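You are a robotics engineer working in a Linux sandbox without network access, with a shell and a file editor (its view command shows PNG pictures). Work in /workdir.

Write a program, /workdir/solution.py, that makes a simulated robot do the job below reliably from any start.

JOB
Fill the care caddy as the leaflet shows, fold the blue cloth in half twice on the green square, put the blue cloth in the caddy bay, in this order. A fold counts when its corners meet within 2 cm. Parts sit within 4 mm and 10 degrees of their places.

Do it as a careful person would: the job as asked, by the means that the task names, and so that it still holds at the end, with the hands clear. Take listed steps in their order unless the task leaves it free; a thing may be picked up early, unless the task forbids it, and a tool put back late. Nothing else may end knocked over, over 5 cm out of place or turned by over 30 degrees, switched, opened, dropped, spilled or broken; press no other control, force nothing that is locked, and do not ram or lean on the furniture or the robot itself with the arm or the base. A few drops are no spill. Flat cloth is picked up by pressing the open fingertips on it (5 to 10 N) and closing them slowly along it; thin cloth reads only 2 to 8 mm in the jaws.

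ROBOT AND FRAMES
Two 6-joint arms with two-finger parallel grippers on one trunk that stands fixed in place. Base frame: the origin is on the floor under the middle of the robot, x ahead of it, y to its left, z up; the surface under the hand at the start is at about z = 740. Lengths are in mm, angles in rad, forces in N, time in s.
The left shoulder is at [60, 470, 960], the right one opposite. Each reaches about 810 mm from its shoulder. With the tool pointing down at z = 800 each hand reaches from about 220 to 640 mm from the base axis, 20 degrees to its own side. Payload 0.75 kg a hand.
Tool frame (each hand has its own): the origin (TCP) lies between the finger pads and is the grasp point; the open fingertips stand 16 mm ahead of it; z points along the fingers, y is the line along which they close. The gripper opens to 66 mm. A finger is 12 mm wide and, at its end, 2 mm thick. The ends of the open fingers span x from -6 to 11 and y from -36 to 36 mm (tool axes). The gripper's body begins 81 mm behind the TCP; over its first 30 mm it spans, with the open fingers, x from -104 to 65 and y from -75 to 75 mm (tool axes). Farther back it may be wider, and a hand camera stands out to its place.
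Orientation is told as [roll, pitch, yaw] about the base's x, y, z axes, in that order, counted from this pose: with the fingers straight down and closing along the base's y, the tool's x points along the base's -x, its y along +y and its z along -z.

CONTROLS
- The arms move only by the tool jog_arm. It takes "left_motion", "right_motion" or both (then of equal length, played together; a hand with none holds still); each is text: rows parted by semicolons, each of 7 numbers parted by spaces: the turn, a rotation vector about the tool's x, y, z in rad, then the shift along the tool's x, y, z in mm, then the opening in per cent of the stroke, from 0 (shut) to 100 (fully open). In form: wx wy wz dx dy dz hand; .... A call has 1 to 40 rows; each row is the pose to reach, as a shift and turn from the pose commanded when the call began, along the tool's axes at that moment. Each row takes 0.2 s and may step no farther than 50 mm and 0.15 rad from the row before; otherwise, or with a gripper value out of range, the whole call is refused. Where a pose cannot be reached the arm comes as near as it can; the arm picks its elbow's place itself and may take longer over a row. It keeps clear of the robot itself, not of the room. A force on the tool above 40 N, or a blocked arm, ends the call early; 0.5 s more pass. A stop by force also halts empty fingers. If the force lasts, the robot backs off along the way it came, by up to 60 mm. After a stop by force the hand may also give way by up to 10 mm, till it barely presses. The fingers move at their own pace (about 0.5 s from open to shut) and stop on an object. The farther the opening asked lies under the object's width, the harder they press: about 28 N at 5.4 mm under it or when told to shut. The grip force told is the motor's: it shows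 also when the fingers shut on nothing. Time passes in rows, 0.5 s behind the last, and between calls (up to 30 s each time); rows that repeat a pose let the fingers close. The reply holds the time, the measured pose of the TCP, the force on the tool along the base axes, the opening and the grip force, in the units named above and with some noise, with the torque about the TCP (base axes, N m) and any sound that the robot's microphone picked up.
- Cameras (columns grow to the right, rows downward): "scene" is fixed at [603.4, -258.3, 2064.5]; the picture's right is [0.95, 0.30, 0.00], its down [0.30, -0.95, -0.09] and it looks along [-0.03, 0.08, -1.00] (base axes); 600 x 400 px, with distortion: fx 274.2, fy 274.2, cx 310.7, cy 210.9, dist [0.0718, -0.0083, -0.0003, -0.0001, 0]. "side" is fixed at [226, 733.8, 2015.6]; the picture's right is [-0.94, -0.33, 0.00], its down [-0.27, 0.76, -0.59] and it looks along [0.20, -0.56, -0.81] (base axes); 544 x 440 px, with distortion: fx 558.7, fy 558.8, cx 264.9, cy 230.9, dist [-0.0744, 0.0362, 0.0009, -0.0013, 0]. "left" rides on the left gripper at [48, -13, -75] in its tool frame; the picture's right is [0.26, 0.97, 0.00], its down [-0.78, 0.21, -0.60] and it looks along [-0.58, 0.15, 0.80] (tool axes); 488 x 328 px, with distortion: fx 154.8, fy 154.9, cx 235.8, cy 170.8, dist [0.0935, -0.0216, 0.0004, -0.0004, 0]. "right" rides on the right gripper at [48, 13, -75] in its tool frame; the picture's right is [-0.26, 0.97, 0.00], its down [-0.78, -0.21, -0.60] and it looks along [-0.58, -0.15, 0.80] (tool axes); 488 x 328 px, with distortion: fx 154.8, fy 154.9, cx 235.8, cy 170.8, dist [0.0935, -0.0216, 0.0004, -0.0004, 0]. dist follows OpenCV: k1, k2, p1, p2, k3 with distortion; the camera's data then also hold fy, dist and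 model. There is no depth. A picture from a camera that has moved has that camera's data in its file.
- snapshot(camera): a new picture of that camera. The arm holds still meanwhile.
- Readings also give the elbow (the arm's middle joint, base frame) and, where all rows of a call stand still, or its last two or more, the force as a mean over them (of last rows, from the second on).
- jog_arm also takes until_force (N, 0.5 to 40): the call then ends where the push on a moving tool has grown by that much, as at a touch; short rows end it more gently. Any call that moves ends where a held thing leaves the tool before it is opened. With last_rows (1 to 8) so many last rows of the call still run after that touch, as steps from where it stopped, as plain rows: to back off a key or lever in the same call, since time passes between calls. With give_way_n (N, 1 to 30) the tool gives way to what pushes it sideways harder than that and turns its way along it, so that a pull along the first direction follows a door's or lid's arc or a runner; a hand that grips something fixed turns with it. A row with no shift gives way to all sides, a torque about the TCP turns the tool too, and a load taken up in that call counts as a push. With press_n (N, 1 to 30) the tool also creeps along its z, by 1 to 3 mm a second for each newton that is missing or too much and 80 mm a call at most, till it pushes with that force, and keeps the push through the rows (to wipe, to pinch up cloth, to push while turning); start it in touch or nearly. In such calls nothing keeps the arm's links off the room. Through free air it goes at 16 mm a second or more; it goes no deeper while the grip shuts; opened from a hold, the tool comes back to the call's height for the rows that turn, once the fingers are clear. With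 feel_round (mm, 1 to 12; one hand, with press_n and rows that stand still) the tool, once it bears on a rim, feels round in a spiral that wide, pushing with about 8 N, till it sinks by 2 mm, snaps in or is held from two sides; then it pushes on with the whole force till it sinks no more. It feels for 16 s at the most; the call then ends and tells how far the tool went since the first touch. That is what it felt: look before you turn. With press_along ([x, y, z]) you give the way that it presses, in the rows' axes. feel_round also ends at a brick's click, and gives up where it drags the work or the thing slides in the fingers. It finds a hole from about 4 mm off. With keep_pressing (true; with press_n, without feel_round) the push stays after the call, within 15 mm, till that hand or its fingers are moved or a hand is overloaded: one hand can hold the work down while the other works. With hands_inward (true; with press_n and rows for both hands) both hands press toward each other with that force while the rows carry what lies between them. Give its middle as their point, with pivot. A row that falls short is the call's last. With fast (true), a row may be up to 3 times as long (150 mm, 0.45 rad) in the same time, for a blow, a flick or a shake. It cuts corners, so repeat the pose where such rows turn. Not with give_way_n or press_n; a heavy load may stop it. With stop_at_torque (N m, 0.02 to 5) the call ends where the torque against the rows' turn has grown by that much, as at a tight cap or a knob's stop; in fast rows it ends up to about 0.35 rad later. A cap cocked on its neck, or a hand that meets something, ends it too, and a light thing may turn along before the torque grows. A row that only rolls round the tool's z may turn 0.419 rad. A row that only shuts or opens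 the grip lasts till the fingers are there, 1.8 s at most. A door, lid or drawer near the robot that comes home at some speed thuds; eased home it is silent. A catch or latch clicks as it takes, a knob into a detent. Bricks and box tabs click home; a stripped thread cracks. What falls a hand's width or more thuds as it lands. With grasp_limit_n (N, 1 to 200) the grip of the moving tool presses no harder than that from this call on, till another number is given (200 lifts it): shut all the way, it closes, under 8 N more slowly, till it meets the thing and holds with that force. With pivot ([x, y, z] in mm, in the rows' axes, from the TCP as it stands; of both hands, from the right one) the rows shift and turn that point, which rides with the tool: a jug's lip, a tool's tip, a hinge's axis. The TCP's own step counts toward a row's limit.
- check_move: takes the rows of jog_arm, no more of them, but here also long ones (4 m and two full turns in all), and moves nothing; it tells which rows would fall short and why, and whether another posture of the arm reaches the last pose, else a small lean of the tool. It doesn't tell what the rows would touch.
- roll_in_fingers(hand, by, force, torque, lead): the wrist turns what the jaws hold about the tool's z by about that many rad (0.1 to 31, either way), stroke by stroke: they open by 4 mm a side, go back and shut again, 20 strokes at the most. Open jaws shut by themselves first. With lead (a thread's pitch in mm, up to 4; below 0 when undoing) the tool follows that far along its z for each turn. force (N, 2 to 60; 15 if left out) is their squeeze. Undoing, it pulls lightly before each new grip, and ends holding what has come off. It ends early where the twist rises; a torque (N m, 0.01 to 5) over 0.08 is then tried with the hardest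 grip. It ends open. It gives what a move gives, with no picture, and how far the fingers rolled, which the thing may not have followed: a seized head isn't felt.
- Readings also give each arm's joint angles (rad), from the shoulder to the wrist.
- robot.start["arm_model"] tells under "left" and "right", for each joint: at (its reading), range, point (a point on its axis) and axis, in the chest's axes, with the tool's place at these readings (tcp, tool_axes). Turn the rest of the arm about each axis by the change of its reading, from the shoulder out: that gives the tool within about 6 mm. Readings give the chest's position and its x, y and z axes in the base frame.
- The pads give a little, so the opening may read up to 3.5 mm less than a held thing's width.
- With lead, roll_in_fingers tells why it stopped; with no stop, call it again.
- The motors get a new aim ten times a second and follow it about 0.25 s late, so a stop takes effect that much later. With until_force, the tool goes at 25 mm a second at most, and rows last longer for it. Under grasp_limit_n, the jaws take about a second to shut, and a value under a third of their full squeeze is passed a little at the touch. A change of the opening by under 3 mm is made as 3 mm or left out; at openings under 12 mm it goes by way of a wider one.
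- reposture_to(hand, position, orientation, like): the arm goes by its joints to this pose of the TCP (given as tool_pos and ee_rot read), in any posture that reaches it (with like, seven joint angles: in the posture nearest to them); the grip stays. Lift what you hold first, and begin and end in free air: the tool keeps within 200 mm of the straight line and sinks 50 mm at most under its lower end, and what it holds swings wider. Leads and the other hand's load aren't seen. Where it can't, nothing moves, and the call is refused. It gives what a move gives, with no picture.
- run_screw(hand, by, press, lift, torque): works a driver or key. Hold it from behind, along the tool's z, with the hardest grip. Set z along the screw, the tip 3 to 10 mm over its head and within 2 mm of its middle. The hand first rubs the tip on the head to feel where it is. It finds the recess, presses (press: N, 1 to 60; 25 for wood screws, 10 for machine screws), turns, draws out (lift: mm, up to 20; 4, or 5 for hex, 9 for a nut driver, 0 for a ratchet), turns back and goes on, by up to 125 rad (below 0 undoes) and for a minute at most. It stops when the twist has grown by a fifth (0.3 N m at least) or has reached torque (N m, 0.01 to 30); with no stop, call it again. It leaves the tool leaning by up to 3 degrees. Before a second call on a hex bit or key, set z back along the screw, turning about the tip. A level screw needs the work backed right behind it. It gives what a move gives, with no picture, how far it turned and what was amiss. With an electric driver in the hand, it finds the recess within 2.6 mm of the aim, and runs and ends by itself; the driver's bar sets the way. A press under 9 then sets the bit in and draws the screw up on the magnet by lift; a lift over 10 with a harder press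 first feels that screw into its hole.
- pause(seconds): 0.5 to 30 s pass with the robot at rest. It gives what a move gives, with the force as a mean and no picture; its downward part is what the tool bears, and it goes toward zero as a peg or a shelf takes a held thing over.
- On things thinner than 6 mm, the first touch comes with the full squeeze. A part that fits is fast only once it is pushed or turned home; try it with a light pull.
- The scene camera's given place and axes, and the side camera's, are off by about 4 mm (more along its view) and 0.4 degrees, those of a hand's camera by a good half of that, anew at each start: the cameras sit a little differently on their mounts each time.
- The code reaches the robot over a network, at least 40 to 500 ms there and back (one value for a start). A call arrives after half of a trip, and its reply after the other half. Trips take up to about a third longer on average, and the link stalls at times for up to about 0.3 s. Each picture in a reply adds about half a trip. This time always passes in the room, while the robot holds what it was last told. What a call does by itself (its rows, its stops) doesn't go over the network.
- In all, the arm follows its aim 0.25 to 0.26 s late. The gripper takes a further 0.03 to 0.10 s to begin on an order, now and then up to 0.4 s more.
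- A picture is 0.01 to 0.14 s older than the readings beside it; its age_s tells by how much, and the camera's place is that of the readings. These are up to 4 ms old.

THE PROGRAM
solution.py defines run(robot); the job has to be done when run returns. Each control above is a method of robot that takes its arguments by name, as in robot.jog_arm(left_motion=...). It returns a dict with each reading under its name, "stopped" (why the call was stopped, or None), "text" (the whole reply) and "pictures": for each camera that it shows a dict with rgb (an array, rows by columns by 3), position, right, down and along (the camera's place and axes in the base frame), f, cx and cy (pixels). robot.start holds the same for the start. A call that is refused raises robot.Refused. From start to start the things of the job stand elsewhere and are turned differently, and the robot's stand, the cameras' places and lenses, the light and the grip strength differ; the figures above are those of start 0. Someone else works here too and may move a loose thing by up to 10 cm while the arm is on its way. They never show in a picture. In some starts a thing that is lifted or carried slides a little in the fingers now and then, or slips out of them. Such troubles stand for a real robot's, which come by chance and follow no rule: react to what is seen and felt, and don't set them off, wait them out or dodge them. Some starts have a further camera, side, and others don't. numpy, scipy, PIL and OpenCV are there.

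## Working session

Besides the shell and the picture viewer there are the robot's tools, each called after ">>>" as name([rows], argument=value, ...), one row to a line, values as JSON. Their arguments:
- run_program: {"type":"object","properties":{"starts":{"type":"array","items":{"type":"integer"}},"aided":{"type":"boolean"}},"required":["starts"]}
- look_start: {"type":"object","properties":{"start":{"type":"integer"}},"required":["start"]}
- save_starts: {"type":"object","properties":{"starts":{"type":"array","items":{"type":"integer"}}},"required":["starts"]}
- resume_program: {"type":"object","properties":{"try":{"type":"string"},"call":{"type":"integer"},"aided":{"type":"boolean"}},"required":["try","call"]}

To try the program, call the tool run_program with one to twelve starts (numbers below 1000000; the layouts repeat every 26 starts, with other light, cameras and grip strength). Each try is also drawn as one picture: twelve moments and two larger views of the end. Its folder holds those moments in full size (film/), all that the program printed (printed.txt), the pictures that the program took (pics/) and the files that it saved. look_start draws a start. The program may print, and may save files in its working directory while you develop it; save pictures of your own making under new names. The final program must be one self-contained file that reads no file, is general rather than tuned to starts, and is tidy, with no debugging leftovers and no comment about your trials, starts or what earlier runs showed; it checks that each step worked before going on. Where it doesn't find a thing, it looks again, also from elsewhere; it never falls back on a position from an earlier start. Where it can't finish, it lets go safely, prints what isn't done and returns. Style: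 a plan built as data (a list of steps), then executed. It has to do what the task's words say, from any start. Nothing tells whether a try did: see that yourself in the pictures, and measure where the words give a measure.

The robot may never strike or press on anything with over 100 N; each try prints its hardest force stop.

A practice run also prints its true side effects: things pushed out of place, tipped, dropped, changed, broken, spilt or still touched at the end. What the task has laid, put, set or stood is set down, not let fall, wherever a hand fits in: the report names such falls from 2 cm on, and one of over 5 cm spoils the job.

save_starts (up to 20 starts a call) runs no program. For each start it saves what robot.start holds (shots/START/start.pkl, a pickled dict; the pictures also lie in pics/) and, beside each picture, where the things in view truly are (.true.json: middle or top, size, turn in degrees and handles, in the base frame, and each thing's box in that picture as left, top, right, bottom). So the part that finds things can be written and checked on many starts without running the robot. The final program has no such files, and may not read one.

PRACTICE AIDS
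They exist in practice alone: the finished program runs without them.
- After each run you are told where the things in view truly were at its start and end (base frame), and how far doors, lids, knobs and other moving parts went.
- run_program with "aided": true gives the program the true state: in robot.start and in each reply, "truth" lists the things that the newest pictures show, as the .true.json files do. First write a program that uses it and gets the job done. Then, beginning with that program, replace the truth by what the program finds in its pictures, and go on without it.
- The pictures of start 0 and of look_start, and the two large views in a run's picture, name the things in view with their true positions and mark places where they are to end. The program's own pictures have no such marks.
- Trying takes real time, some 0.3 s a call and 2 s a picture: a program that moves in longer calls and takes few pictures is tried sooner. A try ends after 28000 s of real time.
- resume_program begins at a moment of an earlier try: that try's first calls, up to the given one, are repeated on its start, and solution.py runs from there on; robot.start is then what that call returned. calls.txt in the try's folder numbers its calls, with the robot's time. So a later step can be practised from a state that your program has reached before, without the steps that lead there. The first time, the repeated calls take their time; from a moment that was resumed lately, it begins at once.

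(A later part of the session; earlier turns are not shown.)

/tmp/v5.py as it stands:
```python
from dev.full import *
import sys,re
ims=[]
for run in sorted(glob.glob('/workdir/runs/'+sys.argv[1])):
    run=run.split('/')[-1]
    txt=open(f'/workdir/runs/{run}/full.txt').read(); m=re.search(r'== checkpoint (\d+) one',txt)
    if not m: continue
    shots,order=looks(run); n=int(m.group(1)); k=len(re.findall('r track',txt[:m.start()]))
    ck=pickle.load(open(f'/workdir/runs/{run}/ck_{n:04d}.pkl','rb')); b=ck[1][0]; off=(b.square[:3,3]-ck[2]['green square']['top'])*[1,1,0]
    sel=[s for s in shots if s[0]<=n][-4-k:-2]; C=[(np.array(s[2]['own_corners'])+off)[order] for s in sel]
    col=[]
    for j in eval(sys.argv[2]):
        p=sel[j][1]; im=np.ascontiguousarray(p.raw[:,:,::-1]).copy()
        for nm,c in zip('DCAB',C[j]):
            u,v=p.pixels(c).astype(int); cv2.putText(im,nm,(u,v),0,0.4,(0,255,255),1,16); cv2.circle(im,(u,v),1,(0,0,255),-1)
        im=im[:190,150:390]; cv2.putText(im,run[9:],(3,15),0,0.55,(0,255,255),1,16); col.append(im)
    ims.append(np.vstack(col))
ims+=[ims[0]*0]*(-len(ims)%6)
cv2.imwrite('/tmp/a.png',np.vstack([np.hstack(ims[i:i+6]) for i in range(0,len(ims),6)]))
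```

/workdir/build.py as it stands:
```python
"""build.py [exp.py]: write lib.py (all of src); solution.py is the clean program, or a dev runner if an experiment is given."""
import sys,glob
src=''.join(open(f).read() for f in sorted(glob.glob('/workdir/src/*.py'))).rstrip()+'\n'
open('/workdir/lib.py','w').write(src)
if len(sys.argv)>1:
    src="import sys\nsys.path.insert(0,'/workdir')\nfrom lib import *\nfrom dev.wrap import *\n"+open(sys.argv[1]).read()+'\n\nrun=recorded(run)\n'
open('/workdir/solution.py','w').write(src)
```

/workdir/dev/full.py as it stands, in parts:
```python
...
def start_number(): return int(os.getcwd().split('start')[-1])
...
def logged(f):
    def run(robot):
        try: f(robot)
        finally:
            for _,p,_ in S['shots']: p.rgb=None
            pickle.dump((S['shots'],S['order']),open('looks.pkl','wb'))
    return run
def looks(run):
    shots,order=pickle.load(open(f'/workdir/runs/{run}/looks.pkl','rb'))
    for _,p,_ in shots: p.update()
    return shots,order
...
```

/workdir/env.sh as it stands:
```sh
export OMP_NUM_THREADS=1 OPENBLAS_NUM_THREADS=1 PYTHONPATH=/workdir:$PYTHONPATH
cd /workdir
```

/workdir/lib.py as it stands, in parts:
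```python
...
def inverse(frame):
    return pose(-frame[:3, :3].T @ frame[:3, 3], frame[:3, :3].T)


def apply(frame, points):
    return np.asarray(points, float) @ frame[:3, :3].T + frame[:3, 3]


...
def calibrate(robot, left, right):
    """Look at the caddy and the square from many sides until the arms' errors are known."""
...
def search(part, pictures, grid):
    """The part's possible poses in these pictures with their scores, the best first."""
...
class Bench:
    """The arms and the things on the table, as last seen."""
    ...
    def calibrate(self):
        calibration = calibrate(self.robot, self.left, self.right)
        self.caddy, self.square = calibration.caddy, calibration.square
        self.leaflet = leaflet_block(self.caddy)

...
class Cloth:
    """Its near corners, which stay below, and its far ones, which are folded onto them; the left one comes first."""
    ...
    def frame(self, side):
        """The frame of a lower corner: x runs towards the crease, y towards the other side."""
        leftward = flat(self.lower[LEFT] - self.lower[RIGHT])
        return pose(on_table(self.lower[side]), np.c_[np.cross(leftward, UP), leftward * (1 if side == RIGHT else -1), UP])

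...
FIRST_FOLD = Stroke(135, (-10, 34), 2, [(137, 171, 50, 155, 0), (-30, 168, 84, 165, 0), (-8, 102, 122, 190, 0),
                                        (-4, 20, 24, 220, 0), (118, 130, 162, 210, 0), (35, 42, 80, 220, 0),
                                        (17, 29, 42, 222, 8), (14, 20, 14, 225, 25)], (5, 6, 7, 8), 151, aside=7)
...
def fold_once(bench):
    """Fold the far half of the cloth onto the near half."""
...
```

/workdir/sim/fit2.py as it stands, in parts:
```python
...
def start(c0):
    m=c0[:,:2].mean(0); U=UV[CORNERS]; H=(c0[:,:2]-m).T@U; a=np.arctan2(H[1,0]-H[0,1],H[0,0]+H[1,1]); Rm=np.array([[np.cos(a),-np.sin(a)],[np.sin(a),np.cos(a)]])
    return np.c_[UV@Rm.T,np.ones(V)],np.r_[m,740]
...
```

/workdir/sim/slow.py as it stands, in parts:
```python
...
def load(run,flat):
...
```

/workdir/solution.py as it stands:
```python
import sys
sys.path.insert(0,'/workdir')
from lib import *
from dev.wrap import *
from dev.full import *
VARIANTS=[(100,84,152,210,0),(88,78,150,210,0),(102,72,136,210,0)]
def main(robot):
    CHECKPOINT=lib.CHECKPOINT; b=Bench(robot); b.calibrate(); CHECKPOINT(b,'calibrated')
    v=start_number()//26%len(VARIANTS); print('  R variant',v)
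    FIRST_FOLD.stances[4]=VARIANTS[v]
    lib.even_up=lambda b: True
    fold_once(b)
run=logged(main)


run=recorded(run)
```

>>> run_program(starts=[629,631,632,648,655,657,658,674,681,683,684,700], aided=true)

```text
start 629: the program ran to its end; ended at 195 s after 84 calls; force stops 0; side effects: none; picture: runs/112_start629/film.png
truly, at the start (base frame, mm): grease tub middle [310.0, 216.0, 764.0], turned 100.0 degrees; oil bottle middle [394.0, -87.0, 785.0], turned 147.0 degrees; red nozzle brush middle [308.0, -87.0, 793.0], turned -75.0 degrees; yellow nozzle brush middle [391.0, -194.0, 793.0], turned -64.0 degrees; purple nozzle brush middle [361.0, 33.0, 793.0], turned -57.0 degrees; grease tub lid middle [294.0, 75.0, 746.0], turned 90.0 degrees; oil bottle cap middle [338.0, -228.0, 749.0], turned 133.0 degrees; blue cloth middle [576.0, -182.0, 741.0], its own corners [[425.0, -46.0, 751.0], [438.0, -324.0, 741.0], [720.0, -314.0, 741.0], [704.0, -33.0, 743.0]], 100% lying open; green square top [577.0, -565.0, 740.0], turned 90.0 degrees; caddy bay top [512.0, 50.0, 744.0], turned 90.0 degrees; care caddy middle [512.0, 105.0, 750.0], turned -90.0 degrees
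truly, at the end (base frame, mm): grease tub middle [310.0, 216.0, 764.0], turned 100.0 degrees; oil bottle middle [394.0, -87.0, 785.0], turned 147.0 degrees; red nozzle brush middle [308.0, -87.0, 793.0], turned -75.0 degrees; yellow nozzle brush middle [391.0, -194.0, 793.0], turned -64.0 degrees; purple nozzle brush middle [361.0, 33.0, 793.0], turned -57.0 degrees; grease tub lid middle [294.0, 75.0, 746.0], turned 90.0 degrees; oil bottle cap middle [338.0, -228.0, 749.0], turned 133.0 degrees; blue cloth middle [394.0, -452.0, 747.0], its own corners [[349.0, -300.0, 741.0], [339.0, -581.0, 741.0], [321.0, -582.0, 741.0], [354.0, -315.0, 745.0]], 48% lying open; green square top [577.0, -565.0, 740.0], turned 90.0 degrees; caddy bay top [512.0, 50.0, 744.0], turned 90.0 degrees; fuse carton middle [562.0, 663.0, 750.0], turned -96.0 degrees; filter cartridge middle [652.0, 668.0, 750.0], turned -90.0 degrees; care caddy middle [512.0, 105.0, 750.0], turned -90.0 degrees; folded orange t-shirt middle [498.0, -1029.0, 749.0], turned -91.0 degrees; folded orange t-shirt middle [481.0, -1034.0, 769.0], turned -89.0 degrees
truly, parts that move: white spares box right front ear turns from 90 (shut) to 0 (open) degrees: -0 at the start, -0 to -0 on the way, -0 at the end

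start 631: the program ran to its end; ended at 234 s after 93 calls; force stops 0; side effects: none; picture: runs/112_start631/film.png
truly, at the start (base frame, mm): grease tub middle [356.0, 228.0, 764.0], turned 39.0 degrees; oil bottle middle [407.0, 60.0, 785.0], turned 23.0 degrees; red nozzle brush middle [392.0, -102.0, 793.0], turned -92.0 degrees; yellow nozzle brush middle [427.0, -226.0, 793.0], turned -94.0 degrees; purple nozzle brush middle [388.0, -36.0, 793.0], turned -79.0 degrees; grease tub lid middle [385.0, 130.0, 746.0], turned -162.0 degrees; oil bottle cap middle [409.0, -152.0, 749.0], turned 113.0 degrees; blue cloth middle [618.0, -195.0, 741.0], its own corners [[468.0, -53.0, 741.0], [476.0, -334.0, 741.0], [759.0, -332.0, 741.0], [752.0, -51.0, 743.0]], 100% lying open; green square top [627.0, -565.0, 740.0], turned 90.0 degrees; caddy bay top [562.0, 50.0, 744.0], turned 90.0 degrees; care caddy middle [562.0, 105.0, 750.0], turned -90.0 degrees
truly, at the end (base frame, mm): grease tub middle [356.0, 228.0, 764.0], turned 39.0 degrees; oil bottle middle [407.0, 60.0, 785.0], turned 23.0 degrees; red nozzle brush middle [392.0, -102.0, 793.0], turned -92.0 degrees; yellow nozzle brush middle [427.0, -226.0, 793.0], turned -94.0 degrees; purple nozzle brush middle [388.0, -36.0, 793.0], turned -79.0 degrees; grease tub lid middle [385.0, 130.0, 746.0], turned -162.0 degrees; oil bottle cap middle [409.0, -152.0, 749.0], turned 113.0 degrees; blue cloth middle [407.0, -480.0, 742.0], its own corners [[321.0, -344.0, 741.0], [350.0, -624.0, 741.0], [350.0, -619.0, 743.0], [338.0, -342.0, 742.0]], 54% lying open; green square top [627.0, -565.0, 740.0], turned 90.0 degrees; caddy bay top [562.0, 50.0, 744.0], turned 90.0 degrees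; seal tin middle [522.0, 667.0, 750.0], turned -78.0 degrees; fuse carton middle [612.0, 663.0, 750.0], turned -96.0 degrees; folded orange t-shirt middle [548.0, -1029.0, 749.0], turned -91.0 degrees; folded orange t-shirt middle [531.0, -1034.0, 769.0], turned -89.0 degrees; white spares box right front ear middle [530.0, 770.0, 741.0], turned to -0.0 degrees (shut 90.0, open 0.0)
truly, parts that move: white spares box right front ear turns from 90 (shut) to 0 (open) degrees: -0 at the start, -0 to -0 on the way, -0 at the end

start 632: the program ran to its end; ended at 216 s after 81 calls; force stops 0; side effects: none; picture: runs/112_start632/film.png
truly, at the start (base frame, mm): grease tub middle [379.0, 282.0, 764.0], turned 115.0 degrees; oil bottle middle [372.0, -158.0, 785.0], turned 141.0 degrees; red nozzle brush middle [346.0, 0.0, 793.0], turned -84.0 degrees; yellow nozzle brush middle [412.0, -78.0, 793.0], turned -108.0 degrees; purple nozzle brush middle [459.0, -55.0, 793.0], turned -61.0 degrees; grease tub lid middle [375.0, 120.0, 746.0], turned 73.0 degrees; oil bottle cap middle [383.0, 200.0, 749.0], turned 123.0 degrees; blue cloth middle [621.0, -150.0, 741.0], its own corners [[481.0, 1.0, 741.0], [470.0, -280.0, 741.0], [753.0, -296.0, 741.0], [764.0, -15.0, 743.0]], 100% lying open; green square top [627.0, -515.0, 740.0], turned 90.0 degrees; caddy bay top [562.0, 100.0, 744.0], turned 90.0 degrees; care caddy middle [562.0, 155.0, 750.0], turned -90.0 degrees
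truly, at the end (base frame, mm): grease tub middle [379.0, 282.0, 764.0], turned 115.0 degrees; oil bottle middle [372.0, -158.0, 785.0], turned 141.0 degrees; red nozzle brush middle [346.0, 0.0, 793.0], turned -84.0 degrees; yellow nozzle brush middle [412.0, -78.0, 793.0], turned -108.0 degrees; purple nozzle brush middle [459.0, -55.0, 793.0], turned -61.0 degrees; grease tub lid middle [375.0, 120.0, 746.0], turned 73.0 degrees; oil bottle cap middle [383.0, 200.0, 749.0], turned 123.0 degrees; blue cloth middle [414.0, -475.0, 742.0], its own corners [[329.0, -339.0, 741.0], [356.0, -619.0, 741.0], [355.0, -612.0, 742.0], [349.0, -337.0, 742.0]], 53% lying open; green square top [627.0, -515.0, 740.0], turned 90.0 degrees; caddy bay top [562.0, 100.0, 744.0], turned 90.0 degrees; folded orange t-shirt middle [548.0, -979.0, 749.0], turned -91.0 degrees; folded orange t-shirt middle [531.0, -984.0, 769.0], turned -89.0 degrees; care caddy middle [562.0, 155.0, 750.0], turned -90.0 degrees

start 648: the program ran to its end; ended at 229 s after 81 calls; force stops 0; side effects: none; picture: runs/112_start648/film.png
truly, at the start (base frame, mm): grease tub middle [373.0, 199.0, 764.0], turned 75.0 degrees; oil bottle middle [365.0, 24.0, 785.0], turned -178.0 degrees; red nozzle brush middle [331.0, -69.0, 793.0], turned -57.0 degrees; yellow nozzle brush middle [345.0, -159.0, 793.0], turned -97.0 degrees; purple nozzle brush middle [284.0, -88.0, 793.0], turned -58.0 degrees; grease tub lid middle [318.0, 100.0, 746.0], turned 104.0 degrees; oil bottle cap middle [329.0, -208.0, 749.0], turned 140.0 degrees; blue cloth middle [506.0, -219.0, 741.0], its own corners [[357.0, -76.0, 741.0], [363.0, -357.0, 741.0], [646.0, -356.0, 741.0], [641.0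, -76.0, 743.0]], 100% lying open; green square top [577.0, -565.0, 740.0], turned 90.0 degrees; caddy bay top [512.0, 50.0, 744.0], turned 90.0 degrees; care caddy middle [512.0, 105.0, 750.0], turned -90.0 degrees
truly, at the end (base frame, mm): grease tub middle [373.0, 199.0, 764.0], turned 75.0 degrees; oil bottle middle [365.0, 24.0, 785.0], turned -178.0 degrees; red nozzle brush middle [331.0, -69.0, 793.0], turned -57.0 degrees; yellow nozzle brush middle [345.0, -159.0, 793.0], turned -97.0 degrees; purple nozzle brush middle [284.0, -88.0, 793.0], turned -58.0 degrees; grease tub lid middle [318.0, 100.0, 746.0], turned 104.0 degrees; oil bottle cap middle [329.0, -205.0, 749.0], turned 98.0 degrees; blue cloth middle [396.0, -458.0, 747.0], its own corners [[332.0, -314.0, 741.0], [332.0, -596.0, 741.0], [331.0, -580.0, 743.0], [317.0, -336.0, 745.0]], 50% lying open; green square top [577.0, -565.0, 740.0], turned 90.0 degrees; caddy bay top [512.0, 50.0, 744.0], turned 90.0 degrees; seal tin middle [472.0, 667.0, 750.0], turned -78.0 degrees; fuse carton middle [562.0, 663.0, 750.0], turned -96.0 degrees; folded orange t-shirt middle [498.0, -1029.0, 749.0], turned -91.0 degrees; filter cartridge middle [652.0, 668.0, 750.0], turned -90.0 degrees; folded orange t-shirt middle [481.0, -1034.0, 769.0], turned -89.0 degrees; care caddy middle [512.0, 105.0, 750.0], turned -90.0 degrees
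truly, parts that move: white spares box right front ear turns from 90 (shut) to 0 (open) degrees: -0 at the start, -0 to -0 on the way, -0 at the end

start 655: the program ran to its end; ended at 223 s after 86 calls; force stops 0; side effects: none; picture: runs/112_start655/film.png
truly, at the start (base frame, mm): grease tub middle [310.0, 216.0, 764.0], turned 100.0 degrees; oil bottle middle [394.0, -87.0, 785.0], turned 147.0 degrees; red nozzle brush middle [308.0, -87.0, 793.0], turned -75.0 degrees; yellow nozzle brush middle [391.0, -194.0, 793.0], turned -64.0 degrees; purple nozzle brush middle [361.0, 33.0, 793.0], turned -57.0 degrees; grease tub lid middle [294.0, 75.0, 746.0], turned 90.0 degrees; oil bottle cap middle [338.0, -228.0, 749.0], turned 133.0 degrees; blue cloth middle [576.0, -182.0, 741.0], its own corners [[425.0, -46.0, 751.0], [438.0, -324.0, 741.0], [720.0, -314.0, 741.0], [704.0, -33.0, 743.0]], 100% lying open; green square top [577.0, -565.0, 740.0], turned 90.0 degrees; caddy bay top [512.0, 50.0, 744.0], turned 90.0 degrees; care caddy middle [512.0, 105.0, 750.0], turned -90.0 degrees
truly, at the end (base frame, mm): grease tub middle [310.0, 216.0, 764.0], turned 100.0 degrees; oil bottle middle [394.0, -87.0, 785.0], turned 147.0 degrees; red nozzle brush middle [308.0, -87.0, 793.0], turned -75.0 degrees; yellow nozzle brush middle [391.0, -194.0, 793.0], turned -64.0 degrees; purple nozzle brush middle [361.0, 33.0, 793.0], turned -57.0 degrees; grease tub lid middle [294.0, 75.0, 746.0], turned 90.0 degrees; oil bottle cap middle [338.0, -228.0, 749.0], turned 133.0 degrees; blue cloth middle [405.0, -451.0, 743.0], its own corners [[325.0, -313.0, 741.0], [345.0, -593.0, 741.0], [343.0, -588.0, 742.0], [342.0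, -310.0, 742.0]], 54% lying open; green square top [577.0, -565.0, 740.0], turned 90.0 degrees; caddy bay top [512.0, 50.0, 744.0], turned 90.0 degrees; seal tin middle [472.0, 667.0, 750.0], turned -78.0 degrees; fuse carton middle [562.0, 663.0, 750.0], turned -96.0 degrees; folded orange t-shirt middle [498.0, -1029.0, 749.0], turned -91.0 degrees; folded orange t-shirt middle [481.0, -1034.0, 769.0], turned -89.0 degrees; filter cartridge middle [652.0, 668.0, 750.0], turned -90.0 degrees; care caddy middle [512.0, 105.0, 750.0], turned -90.0 degrees
truly, parts that move: white spares box right front ear turns from 90 (shut) to 0 (open) degrees: -0 at the start, -0 to -0 on the way, -0 at the end

start 657: the program ran to its end; ended at 234 s after 90 calls; force stops 0; side effects: none; picture: runs/112_start657/film.png
truly, at the start (base frame, mm): grease tub middle [356.0, 228.0, 764.0], turned 39.0 degrees; oil bottle middle [407.0, 60.0, 785.0], turned 23.0 degrees; red nozzle brush middle [392.0, -102.0, 793.0], turned -92.0 degrees; yellow nozzle brush middle [427.0, -226.0, 793.0], turned -94.0 degrees; purple nozzle brush middle [388.0, -36.0, 793.0], turned -79.0 degrees; grease tub lid middle [385.0, 130.0, 746.0], turned -162.0 degrees; oil bottle cap middle [409.0, -152.0, 749.0], turned 113.0 degrees; blue cloth middle [618.0, -195.0, 741.0], its own corners [[468.0, -53.0, 741.0], [476.0, -334.0, 741.0], [759.0, -332.0, 741.0], [752.0, -51.0, 743.0]], 100% lying open; green square top [627.0, -565.0, 740.0], turned 90.0 degrees; caddy bay top [562.0, 50.0, 744.0], turned 90.0 degrees; care caddy middle [562.0, 105.0, 750.0], turned -90.0 degrees
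truly, at the end (base frame, mm): grease tub middle [356.0, 228.0, 764.0], turned 39.0 degrees; oil bottle middle [407.0, 60.0, 785.0], turned 23.0 degrees; red nozzle brush middle [392.0, -102.0, 793.0], turned -92.0 degrees; yellow nozzle brush middle [427.0, -226.0, 793.0], turned -94.0 degrees; purple nozzle brush middle [388.0, -36.0, 793.0], turned -79.0 degrees; grease tub lid middle [385.0, 130.0, 746.0], turned -162.0 degrees; oil bottle cap middle [409.0, -152.0, 749.0], turned 113.0 degrees; blue cloth middle [407.0, -485.0, 745.0], its own corners [[351.0, -337.0, 741.0], [346.0, -619.0, 741.0], [333.0, -615.0, 742.0], [360.0, -343.0, 743.0]], 48% lying open; green square top [627.0, -565.0, 740.0], turned 90.0 degrees; caddy bay top [562.0, 50.0, 744.0], turned 90.0 degrees; seal tin middle [522.0, 667.0, 750.0], turned -78.0 degrees; fuse carton middle [612.0, 663.0, 750.0], turned -96.0 degrees; white spares box right front ear middle [530.0, 770.0, 741.0], turned to -0.0 degrees (shut 90.0, open 0.0); folded orange t-shirt middle [548.0, -1029.0, 749.0], turned -91.0 degrees; folded orange t-shirt middle [531.0, -1034.0, 769.0], turned -89.0 degrees
truly, parts that move: white spares box right front ear turns from 90 (shut) to 0 (open) degrees: -0 at the start, -0 to -0 on the way, -0 at the end

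start 658: the program ran to its end; ended at 220 s after 80 calls; force stops 0; side effects: none; picture: runs/112_start658/film.png
truly, at the start (base frame, mm): grease tub middle [379.0, 282.0, 764.0], turned 115.0 degrees; oil bottle middle [372.0, -158.0, 785.0], turned 141.0 degrees; red nozzle brush middle [346.0, 0.0, 793.0], turned -84.0 degrees; yellow nozzle brush middle [412.0, -78.0, 793.0], turned -108.0 degrees; purple nozzle brush middle [459.0, -55.0, 793.0], turned -61.0 degrees; grease tub lid middle [375.0, 120.0, 746.0], turned 73.0 degrees; oil bottle cap middle [383.0, 200.0, 749.0], turned 123.0 degrees; blue cloth middle [621.0, -150.0, 741.0], its own corners [[481.0, 1.0, 741.0], [470.0, -280.0, 741.0], [753.0, -296.0, 741.0], [764.0, -15.0, 743.0]], 100% lying open; green square top [627.0, -515.0, 740.0], turned 90.0 degrees; caddy bay top [562.0, 100.0, 744.0], turned 90.0 degrees; care caddy middle [562.0, 155.0, 750.0], turned -90.0 degrees
truly, at the end (base frame, mm): grease tub middle [379.0, 282.0, 764.0], turned 115.0 degrees; oil bottle middle [372.0, -158.0, 785.0], turned 141.0 degrees; red nozzle brush middle [346.0, 0.0, 793.0], turned -84.0 degrees; yellow nozzle brush middle [412.0, -78.0, 793.0], turned -108.0 degrees; purple nozzle brush middle [459.0, -55.0, 793.0], turned -61.0 degrees; grease tub lid middle [375.0, 120.0, 746.0], turned 73.0 degrees; oil bottle cap middle [383.0, 200.0, 749.0], turned 123.0 degrees; blue cloth middle [416.0, -486.0, 744.0], its own corners [[363.0, -341.0, 741.0], [350.0, -618.0, 741.0], [327.0, -610.0, 741.0], [358.0, -352.0, 754.0]], 55% lying open; green square top [627.0, -515.0, 740.0], turned 90.0 degrees; caddy bay top [562.0, 100.0, 744.0], turned 90.0 degrees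; seal tin middle [522.0, 717.0, 750.0], turned -78.0 degrees; folded orange t-shirt middle [548.0, -979.0, 749.0], turned -91.0 degrees; folded orange t-shirt middle [531.0, -984.0, 769.0], turned -89.0 degrees; care caddy middle [562.0, 155.0, 750.0], turned -90.0 degrees; fuse carton middle [612.0, 713.0, 750.0], turned -96.0 degrees

start 674: the program ran to its end; ended at 239 s after 80 calls; force stops 0; side effects: none; picture: runs/112_start674/film.png
truly, at the start (base frame, mm): grease tub middle [373.0, 199.0, 764.0], turned 75.0 degrees; oil bottle middle [365.0, 24.0, 785.0], turned -178.0 degrees; red nozzle brush middle [331.0, -69.0, 793.0], turned -57.0 degrees; yellow nozzle brush middle [345.0, -159.0, 793.0], turned -97.0 degrees; purple nozzle brush middle [284.0, -88.0, 793.0], turned -58.0 degrees; grease tub lid middle [318.0, 100.0, 746.0], turned 104.0 degrees; oil bottle cap middle [329.0, -208.0, 749.0], turned 140.0 degrees; blue cloth middle [506.0, -219.0, 741.0], its own corners [[357.0, -76.0, 741.0], [363.0, -357.0, 741.0], [646.0, -356.0, 741.0], [641.0, -76.0, 743.0]], 100% lying open; green square top [577.0, -565.0, 740.0], turned 90.0 degrees; caddy bay top [512.0, 50.0, 744.0], turned 90.0 degrees; care caddy middle [512.0, 105.0, 750.0], turned -90.0 degrees; caddy leaflet middle [747.0, 32.0, 873.0], turned -91.0 degrees
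truly, at the end (base frame, mm): grease tub middle [373.0, 199.0, 764.0], turned 75.0 degrees; oil bottle middle [365.0, 24.0, 785.0], turned -178.0 degrees; red nozzle brush middle [331.0, -69.0, 793.0], turned -57.0 degrees; yellow nozzle brush middle [345.0, -159.0, 793.0], turned -97.0 degrees; purple nozzle brush middle [284.0, -88.0, 793.0], turned -58.0 degrees; grease tub lid middle [318.0, 100.0, 746.0], turned 104.0 degrees; oil bottle cap middle [329.0, -205.0, 749.0], turned 98.0 degrees; blue cloth middle [386.0, -448.0, 747.0], its own corners [[320.0, -301.0, 741.0], [332.0, -583.0, 741.0], [332.0, -574.0, 742.0], [327.0, -321.0, 743.0]], 43% lying open; green square top [577.0, -565.0, 740.0], turned 90.0 degrees; caddy bay top [512.0, 50.0, 744.0], turned 90.0 degrees; care caddy middle [512.0, 105.0, 750.0], turned -90.0 degrees; folded orange t-shirt middle [498.0, -1029.0, 749.0], turned -91.0 degrees; folded orange t-shirt middle [481.0, -1034.0, 769.0], turned -89.0 degrees
truly, parts that move: white spares box right front ear turns from 90 (shut) to 0 (open) degrees: -0 at the start, -0 to -0 on the way, -0 at the end

start 681: the program ran to its end; ended at 212 s after 85 calls; force stops 0; side effects: none; picture: runs/112_start681/film.png
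truly, at the start (base frame, mm): grease tub middle [310.0, 216.0, 764.0], turned 100.0 degrees; oil bottle middle [394.0, -87.0, 785.0], turned 147.0 degrees; red nozzle brush middle [308.0, -87.0, 793.0], turned -75.0 degrees; yellow nozzle brush middle [391.0, -194.0, 793.0], turned -64.0 degrees; purple nozzle brush middle [361.0, 33.0, 793.0], turned -57.0 degrees; grease tub lid middle [294.0, 75.0, 746.0], turned 90.0 degrees; oil bottle cap middle [338.0, -228.0, 749.0], turned 133.0 degrees; blue cloth middle [576.0, -182.0, 741.0], its own corners [[425.0, -46.0, 751.0], [438.0, -324.0, 741.0], [720.0, -314.0, 741.0], [704.0, -33.0, 743.0]], 100% lying open; green square top [577.0, -565.0, 740.0], turned 90.0 degrees; caddy bay top [512.0, 50.0, 744.0], turned 90.0 degrees; care caddy middle [512.0, 105.0, 750.0], turned -90.0 degrees
truly, at the end (base frame, mm): grease tub middle [310.0, 216.0, 764.0], turned 100.0 degrees; oil bottle middle [394.0, -87.0, 785.0], turned 147.0 degrees; red nozzle brush middle [308.0, -87.0, 793.0], turned -75.0 degrees; yellow nozzle brush middle [391.0, -194.0, 793.0], turned -64.0 degrees; purple nozzle brush middle [361.0, 33.0, 793.0], turned -57.0 degrees; grease tub lid middle [294.0, 75.0, 746.0], turned 90.0 degrees; oil bottle cap middle [338.0, -228.0, 749.0], turned 133.0 degrees; blue cloth middle [401.0, -467.0, 746.0], its own corners [[358.0, -312.0, 741.0], [337.0, -593.0, 741.0], [326.0, -597.0, 743.0], [369.0, -323.0, 743.0]], 45% lying open; green square top [577.0, -565.0, 740.0], turned 90.0 degrees; caddy bay top [512.0, 50.0, 744.0], turned 90.0 degrees; seal tin middle [472.0, 667.0, 750.0], turned -78.0 degrees; fuse carton middle [562.0, 663.0, 750.0], turned -96.0 degrees; white spares box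 right front ear middle [480.0, 770.0, 741.0], turned to -0.0 degrees (shut 90.0, open 0.0); filter cartridge middle [652.0, 668.0, 750.0], turned -90.0 degrees; folded orange t-shirt middle [498.0, -1029.0, 749.0], turned -91.0 degrees; care caddy middle [512.0, 105.0, 750.0], turned -90.0 degrees
truly, parts that move: white spares box right front ear turns from 90 (shut) to 0 (open) degrees: -0 at the start, -0 to -0 on the way, -0 at the end

start 683: the program ran to its end; ended at 219 s after 91 calls; force stops 0; side effects: none; picture: runs/112_start683/film.png
truly, at the start (base frame, mm): grease tub middle [356.0, 228.0, 764.0], turned 39.0 degrees; oil bottle middle [407.0, 60.0, 785.0], turned 23.0 degrees; red nozzle brush middle [392.0, -102.0, 793.0], turned -92.0 degrees; yellow nozzle brush middle [427.0, -226.0, 793.0], turned -94.0 degrees; purple nozzle brush middle [388.0, -36.0, 793.0], turned -79.0 degrees; grease tub lid middle [385.0, 130.0, 746.0], turned -162.0 degrees; oil bottle cap middle [409.0, -152.0, 749.0], turned 113.0 degrees; blue cloth middle [618.0, -195.0, 741.0], its own corners [[468.0, -53.0, 741.0], [476.0, -334.0, 741.0], [759.0, -332.0, 741.0], [752.0, -51.0, 743.0]], 100% lying open; green square top [627.0, -565.0, 740.0], turned 90.0 degrees; caddy bay top [562.0, 50.0, 744.0], turned 90.0 degrees; care caddy middle [562.0, 105.0, 750.0], turned -90.0 degrees
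truly, at the end (base frame, mm): grease tub middle [356.0, 228.0, 764.0], turned 39.0 degrees; oil bottle middle [407.0, 60.0, 785.0], turned 23.0 degrees; red nozzle brush middle [392.0, -102.0, 793.0], turned -92.0 degrees; yellow nozzle brush middle [427.0, -226.0, 793.0], turned -94.0 degrees; purple nozzle brush middle [388.0, -36.0, 793.0], turned -79.0 degrees; grease tub lid middle [385.0, 130.0, 746.0], turned -162.0 degrees; oil bottle cap middle [409.0, -152.0, 749.0], turned 113.0 degrees; blue cloth middle [403.0, -458.0, 747.0], its own corners [[311.0, -322.0, 741.0], [355.0, -601.0, 741.0], [381.0, -592.0, 743.0], [345.0, -330.0, 743.0]], 45% lying open; green square top [627.0, -565.0, 740.0], turned 90.0 degrees; caddy bay top [562.0, 50.0, 744.0], turned 90.0 degrees; seal tin middle [522.0, 667.0, 750.0], turned -78.0 degrees; fuse carton middle [612.0, 663.0, 750.0], turned -96.0 degrees; white spares box right front ear middle [530.0, 770.0, 741.0], turned to -0.0 degrees (shut 90.0, open 0.0); folded orange t-shirt middle [548.0, -1029.0, 749.0], turned -91.0 degrees; folded orange t-shirt middle [531.0, -1034.0, 769.0], turned -89.0 degrees
truly, parts that move: white spares box right front ear turns from 90 (shut) to 0 (open) degrees: -0 at the start, -0 to -0 on the way, -0 at the end

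start 684: the program ran to its end; ended at 214 s after 80 calls; force stops 0; side effects: none; picture: runs/112_start684/film.png
truly, at the start (base frame, mm): grease tub middle [379.0, 282.0, 764.0], turned 115.0 degrees; oil bottle middle [372.0, -158.0, 785.0], turned 141.0 degrees; red nozzle brush middle [346.0, 0.0, 793.0], turned -84.0 degrees; yellow nozzle brush middle [412.0, -78.0, 793.0], turned -108.0 degrees; purple nozzle brush middle [459.0, -55.0, 793.0], turned -61.0 degrees; grease tub lid middle [375.0, 120.0, 746.0], turned 73.0 degrees; oil bottle cap middle [383.0, 200.0, 749.0], turned 123.0 degrees; blue cloth middle [621.0, -150.0, 741.0], its own corners [[481.0, 1.0, 741.0], [470.0, -280.0, 741.0], [753.0, -296.0, 741.0], [764.0, -15.0, 743.0]], 100% lying open; green square top [627.0, -515.0, 740.0], turned 90.0 degrees; caddy bay top [562.0, 100.0, 744.0], turned 90.0 degrees; care caddy middle [562.0, 155.0, 750.0], turned -90.0 degrees
truly, at the end (base frame, mm): grease tub middle [379.0, 282.0, 764.0], turned 115.0 degrees; oil bottle middle [372.0, -158.0, 785.0], turned 141.0 degrees; red nozzle brush middle [346.0, 0.0, 793.0], turned -84.0 degrees; yellow nozzle brush middle [412.0, -78.0, 793.0], turned -108.0 degrees; purple nozzle brush middle [459.0, -55.0, 793.0], turned -61.0 degrees; grease tub lid middle [375.0, 120.0, 746.0], turned 73.0 degrees; oil bottle cap middle [383.0, 200.0, 749.0], turned 123.0 degrees; blue cloth middle [424.0, -496.0, 743.0], its own corners [[357.0, -347.0, 741.0], [349.0, -628.0, 741.0], [359.0, -635.0, 743.0], [358.0, -361.0, 743.0]], 54% lying open; green square top [627.0, -515.0, 740.0], turned 90.0 degrees; caddy bay top [562.0, 100.0, 744.0], turned 90.0 degrees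; folded orange t-shirt middle [548.0, -979.0, 749.0], turned -91.0 degrees; folded orange t-shirt middle [531.0, -984.0, 769.0], turned -89.0 degrees; care caddy middle [562.0, 155.0, 750.0], turned -90.0 degrees

start 700: the program ran to its end; ended at 201 s after 82 calls; force stops 0; side effects: none; picture: runs/112_start700/film.png
truly, at the start (base frame, mm): grease tub middle [373.0, 199.0, 764.0], turned 75.0 degrees; oil bottle middle [365.0, 24.0, 785.0], turned -178.0 degrees; red nozzle brush middle [331.0, -69.0, 793.0], turned -57.0 degrees; yellow nozzle brush middle [345.0, -159.0, 793.0], turned -97.0 degrees; purple nozzle brush middle [284.0, -88.0, 793.0], turned -58.0 degrees; grease tub lid middle [318.0, 100.0, 746.0], turned 104.0 degrees; oil bottle cap middle [329.0, -208.0, 749.0], turned 140.0 degrees; blue cloth middle [506.0, -219.0, 741.0], its own corners [[357.0, -76.0, 741.0], [363.0, -357.0, 741.0], [646.0, -356.0, 741.0], [641.0, -76.0, 743.0]], 100% lying open; green square top [577.0, -565.0, 740.0], turned 90.0 degrees; caddy bay top [512.0, 50.0, 744.0], turned 90.0 degrees; care caddy middle [512.0, 105.0, 750.0], turned -90.0 degrees
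truly, at the end (base frame, mm): grease tub middle [373.0, 199.0, 764.0], turned 75.0 degrees; oil bottle middle [365.0, 24.0, 785.0], turned -178.0 degrees; red nozzle brush middle [331.0, -69.0, 793.0], turned -57.0 degrees; yellow nozzle brush middle [345.0, -159.0, 793.0], turned -97.0 degrees; purple nozzle brush middle [284.0, -88.0, 793.0], turned -58.0 degrees; grease tub lid middle [318.0, 100.0, 746.0], turned 104.0 degrees; oil bottle cap middle [329.0, -208.0, 749.0], turned 104.0 degrees; blue cloth middle [386.0, -466.0, 745.0], its own corners [[330.0, -321.0, 741.0], [332.0, -603.0, 741.0], [303.0, -591.0, 741.0], [349.0, -320.0, 742.0]], 49% lying open; green square top [577.0, -565.0, 740.0], turned 90.0 degrees; caddy bay top [512.0, 50.0, 744.0], turned 90.0 degrees; fuse carton middle [562.0, 663.0, 750.0], turned -96.0 degrees; folded orange t-shirt middle [498.0, -1029.0, 749.0], turned -91.0 degrees; folded orange t-shirt middle [481.0, -1034.0, 769.0], turned -89.0 degrees; filter cartridge middle [652.0, 668.0, 750.0], turned -90.0 degrees; care caddy middle [512.0, 105.0, 750.0], turned -90.0 degrees
truly, parts that move: white spares box right front ear turns from 90 (shut) to 0 (open) degrees: -0 at the start, -0 to -0 on the way, -0 at the end
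```

```bash
cd /workdir && . ./env.sh && python -m dev.first '112_*' | cut -c1-220; python /tmp/v5.py '112_*' '(1,2)'
```

```text
0 629 tip [-3,2] D [8,13] B5 [-8,-2,1] D end [-1,9] A [6,15] B [-18,-2] seen [8,18] [-17,0] top 32 yaw -2
0 631 tip [10,-4] D [7,7] B5 [0,6,2] D end [-27,0] A [17,0] B [1,5] seen [12,1] [2,5] top 17 yaw 6
0 632 tip [9,-3] D [8,5] B5 [0,9,1] D end [-31,1] A [20,0] B [0,7] seen [17,2] [2,8] top 17 yaw 6
0 648 tip [-8,0] D [8,6] B5 [0,19,1] D end [-1,3] A [-15,22] B [-1,16] seen [-13,26] [1,16] top 36 yaw 0
1 655 tip [6,-6] D [9,5] B5 [-2,9,1] D end [-23,2] A [17,-2] B [-2,5] seen [15,0] [2,6] top 18 yaw 4
1 657 tip [-2,1] D [12,11] B5 [-15,10,1] D end [-3,2] A [9,6] B [-13,4] seen [8,6] [-13,6] top 30 yaw -1
1 658 tip [0,-1] D [11,7] B5 [-23,7,0] D end [0,0] A [-4,11] B [-23,7] seen [5,24] [-21,7] top 28 yaw -3
1 674 tip [-6,-1] D [7,14] B5 [0,9,1] D end [-11,7] A [6,20] B [0,9] seen [6,20] [0,7] top 42 yaw 2
2 681 tip [4,1] D [12,4] B5 [-11,-2,2] D end [-1,3] A [12,10] B [-11,-5] seen [9,11] [1,1] top 33 yaw -4
2 683 tip [12,5] D [6,12] B5 [28,4,2] D end [-37,15] A [32,13] B [27,5] seen [28,13] [28,6] top 37 yaw 9
2 684 tip [13,4] D [10,7] B5 [10,-6,2] D end [-2,0] A [1,14] B [10,-7] seen [3,12] [13,-5] top 17 yaw -2
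2 700 tip [-1,1] D [6,1] B5 [-28,16,2] D end [-1,2] A [19,-1] B [-29,12] seen [16,2] [-28,11] top 31 yaw 0
```

View /tmp/a.png

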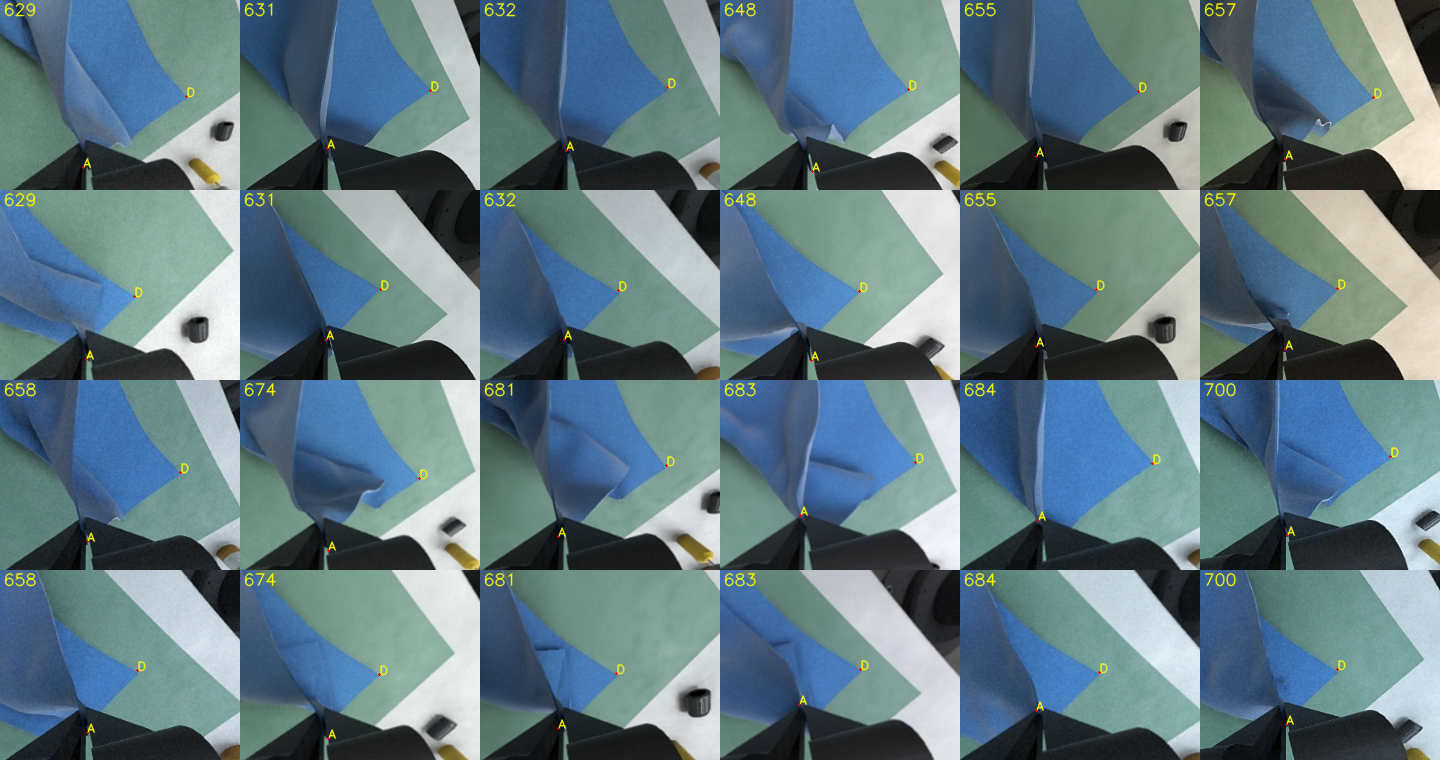

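```bash
cd /workdir && . ./env.sh && cat > /tmp/g2.py <<'EOF'
from dev.full import *
import sys,re
for run in sorted(sum([glob.glob('/workdir/runs/'+p) for p in sys.argv[1:]],[])):
    run=run.split('/')[-1]
    txt=open(f'/workdir/runs/{run}/full.txt').read(); m=re.search(r'== checkpoint (\d+) one',txt)
    if not m: print(run,'none',txt[-200:]); continue
    shots,order=looks(run); n=int(m.group(1)); k=len(re.findall('r track',txt[:m.start()]))
    ck=pickle.load(open(f'/workdir/runs/{run}/ck_{n:04d}.pkl','rb')); b=ck[1][0]; off=(b.square[:3,3]-ck[2]['green square']['top'])*[1,1,0]
    sel=[s for s in shots if s[0]<=n][-4-k:-2]; C=[(np.array(s[2]['own_corners'])+off)[order] for s in sel]
    F=Cloth(C[0][:2].copy(),C[0][2:].copy()).frame(LEFT); L=lambda p:apply(inverse(F),p)
    s=re.search(r'strip true (.*?) seen .* top (\d+) (\S+) yaw (\S+)',txt); v=re.search(r'variant (\d+)',txt)
    print(v.group(1),run[9:],'D',*[js(L(c)[0,:2]) for c in C[1:]],'| A-D',*[js((L(c)[2]-L(c)[0])[:2]) for c in C[-3:-1]],'|',s.group(1),'top',s.group(2),s.group(3))
EOF
python /tmp/g2.py '111_*' '112_*'
```

```text
0 551 D [10,-5] [9,-5] [9,-6] [7,-7] [7,-7] | A-D [14,31] [10,17] | A [11,13] B [-3,-12] top 45 [74,105,123,128,128,123,103]
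0 553 D [17,-8] [18,-8] [17,-8] [17,-10] [17,-10] | A-D [17,26] [10,15] | A [6,10] B [-9,-9] top 38 [66,103,121,124,126,123,127]
0 554 D [9,-10] [9,-10] [8,-10] [2,-13] [2,-13] | A-D [14,32] [12,22] | A [11,11] B [3,-8] top 36 [71,122,119,126,130,133,130]
0 570 D [12,-7] [10,-8] [3,-8] [-5,-11] [-6,-18] | A-D [20,29] [25,16] | A [13,5] B [4,-2] top 18 [144,146,146,142,141,140,135]
1 577 D [8,-8] [8,-8] [8,-8] [1,-10] [1,-10] | A-D [19,25] [20,15] | A [18,9] B [2,-3] top 42 [100,122,122,130,132,114,86]
1 579 D [10,-7] [9,-7] [9,-7] [8,-9] [7,-9] | A-D [14,29] [8,20] | A [-3,10] B [-2,-9] top 18 [133,131,132,132,133,135,138]
1 580 D [0,-10] [-4,-13] [-17,-14] [-23,-22] [-32,-30] | A-D [26,36] [28,23] | A [19,10] B [21,-5] top 21 [140,140,140,143,143,142,146]
1 596 D [4,-7] [4,-7] [0,-9] [-10,-10] [-13,-15] | A-D [18,29] [20,14] | A [11,2] B [4,-1] top 18 [144,145,144,143,142,142,137]
2 603 D [10,-6] [10,-7] [8,-7] [-6,-6] [-8,-7] | A-D [12,32] [16,16] | A [11,3] B [0,2] top 18 [139,140,140,140,139,123,98]
2 605 D [11,-7] [11,-7] [11,-7] [1,-7] [1,-7] | A-D [10,33] [10,17] | A [2,8] B [0,-1] top 19 [131,130,133,134,133,138,137]
2 606 D [9,-12] [9,-13] [9,-13] [9,-13] [9,-13] | A-D [9,35] [3,23] | A [-1,11] B [0,0] top 27 [124,124,123,124,126,133,135]
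2 622 D [11,-8] [10,-8] [1,-8] [-16,-6] [-26,-6] | A-D [19,32] [30,12] | A [21,-1] B [0,8] top 18 [138,142,144,147,147,147,143]
0 629 D [8,-13] [9,-14] [8,-17] [7,-21] [7,-22] | A-D [22,24] [15,13] | A [6,15] B [-18,-2] top 32 [89,93,104,106,111,117,105]
0 631 D [7,-7] [7,-8] [0,-8] [-15,-6] [-20,-7] | A-D [17,30] [23,12] | A [17,0] B [1,5] top 17 [138,142,143,143,142,145,140]
0 632 D [8,-5] [8,-6] [2,-7] [-17,-6] [-23,-6] | A-D [16,30] [28,11] | A [20,0] B [0,7] top 17 [137,141,143,144,142,144,140]
0 648 D [8,-6] [7,-7] [6,-8] [7,-9] [7,-9] | A-D [23,20] [14,9] | A [-15,22] B [-1,16] top 36 [127,126,127,122,125,130,132]
1 655 D [9,-5] [9,-5] [5,-6] [-10,-5] [-14,-7] | A-D [17,29] [25,10] | A [17,-2] B [-2,5] top 18 [138,142,142,142,140,110,78]
1 657 D [12,-11] [12,-11] [11,-11] [8,-13] [9,-13] | A-D [20,22] [15,13] | A [9,6] B [-13,4] top 30 [103,108,109,118,127,128,131]
1 658 D [11,-7] [10,-7] [10,-7] [11,-7] [11,-7] | A-D [15,24] [12,12] | A [-4,11] B [-23,7] top 28 [125,127,127,128,130,126,123]
1 674 D [7,-14] [6,-14] [1,-16] [-3,-21] [-3,-21] | A-D [25,25] [22,13] | A [6,20] B [0,9] top 42 [68,85,105,128,137,138,135]
2 681 D [12,-4] [12,-4] [13,-4] [11,-7] [11,-7] | A-D [16,27] [12,17] | A [12,10] B [-11,-5] top 33 [68,78,92,106,121,119,97]
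2 683 D [6,-12] [5,-14] [-7,-16] [-20,-21] [-31,-27] | A-D [23,36] [32,21] | A [32,13] B [27,5] top 37 [84,105,124,142,151,148,155]
2 684 D [10,-7] [9,-7] [9,-7] [8,-7] [8,-7] | A-D [10,34] [4,21] | A [1,14] B [10,-7] top 17 [141,142,143,144,144,145,140]
2 700 D [6,-1] [6,-1] [6,-2] [5,-3] [5,-3] | A-D [18,26] [13,14] | A [19,-1] B [-29,12] top 31 [88,93,107,116,126,123,119]
```

```bash
cd /workdir && . ./env.sh && cat > exp/c5.py <<'EOF'
from dev.full import *
VARIANTS=[[(25,58,118,215,0),(8,32,48,222,8)],[(2,58,118,215,0),(-8,32,48,222,8)],[(35,42,80,220,0),(17,29,42,222,8)]]
def main(robot):
    CHECKPOINT=lib.CHECKPOINT; b=Bench(robot); b.calibrate(); CHECKPOINT(b,'calibrated')
    v=start_number()//26%len(VARIANTS); print('  R variant',v)
    FIRST_FOLD.stances[4:7]=[(126,93,148,210,0)]+VARIANTS[v]
    lib.even_up=lambda b: True
    fold_once(b)
run=logged(main)
EOF
python build.py exp/c5.py; python -c "print([26*k+l for k in (27,28,29) for l in (5,7,8,24)])"
```

```text
[707, 709, 710, 726, 733, 735, 736, 752, 759, 761, 762, 778]
```

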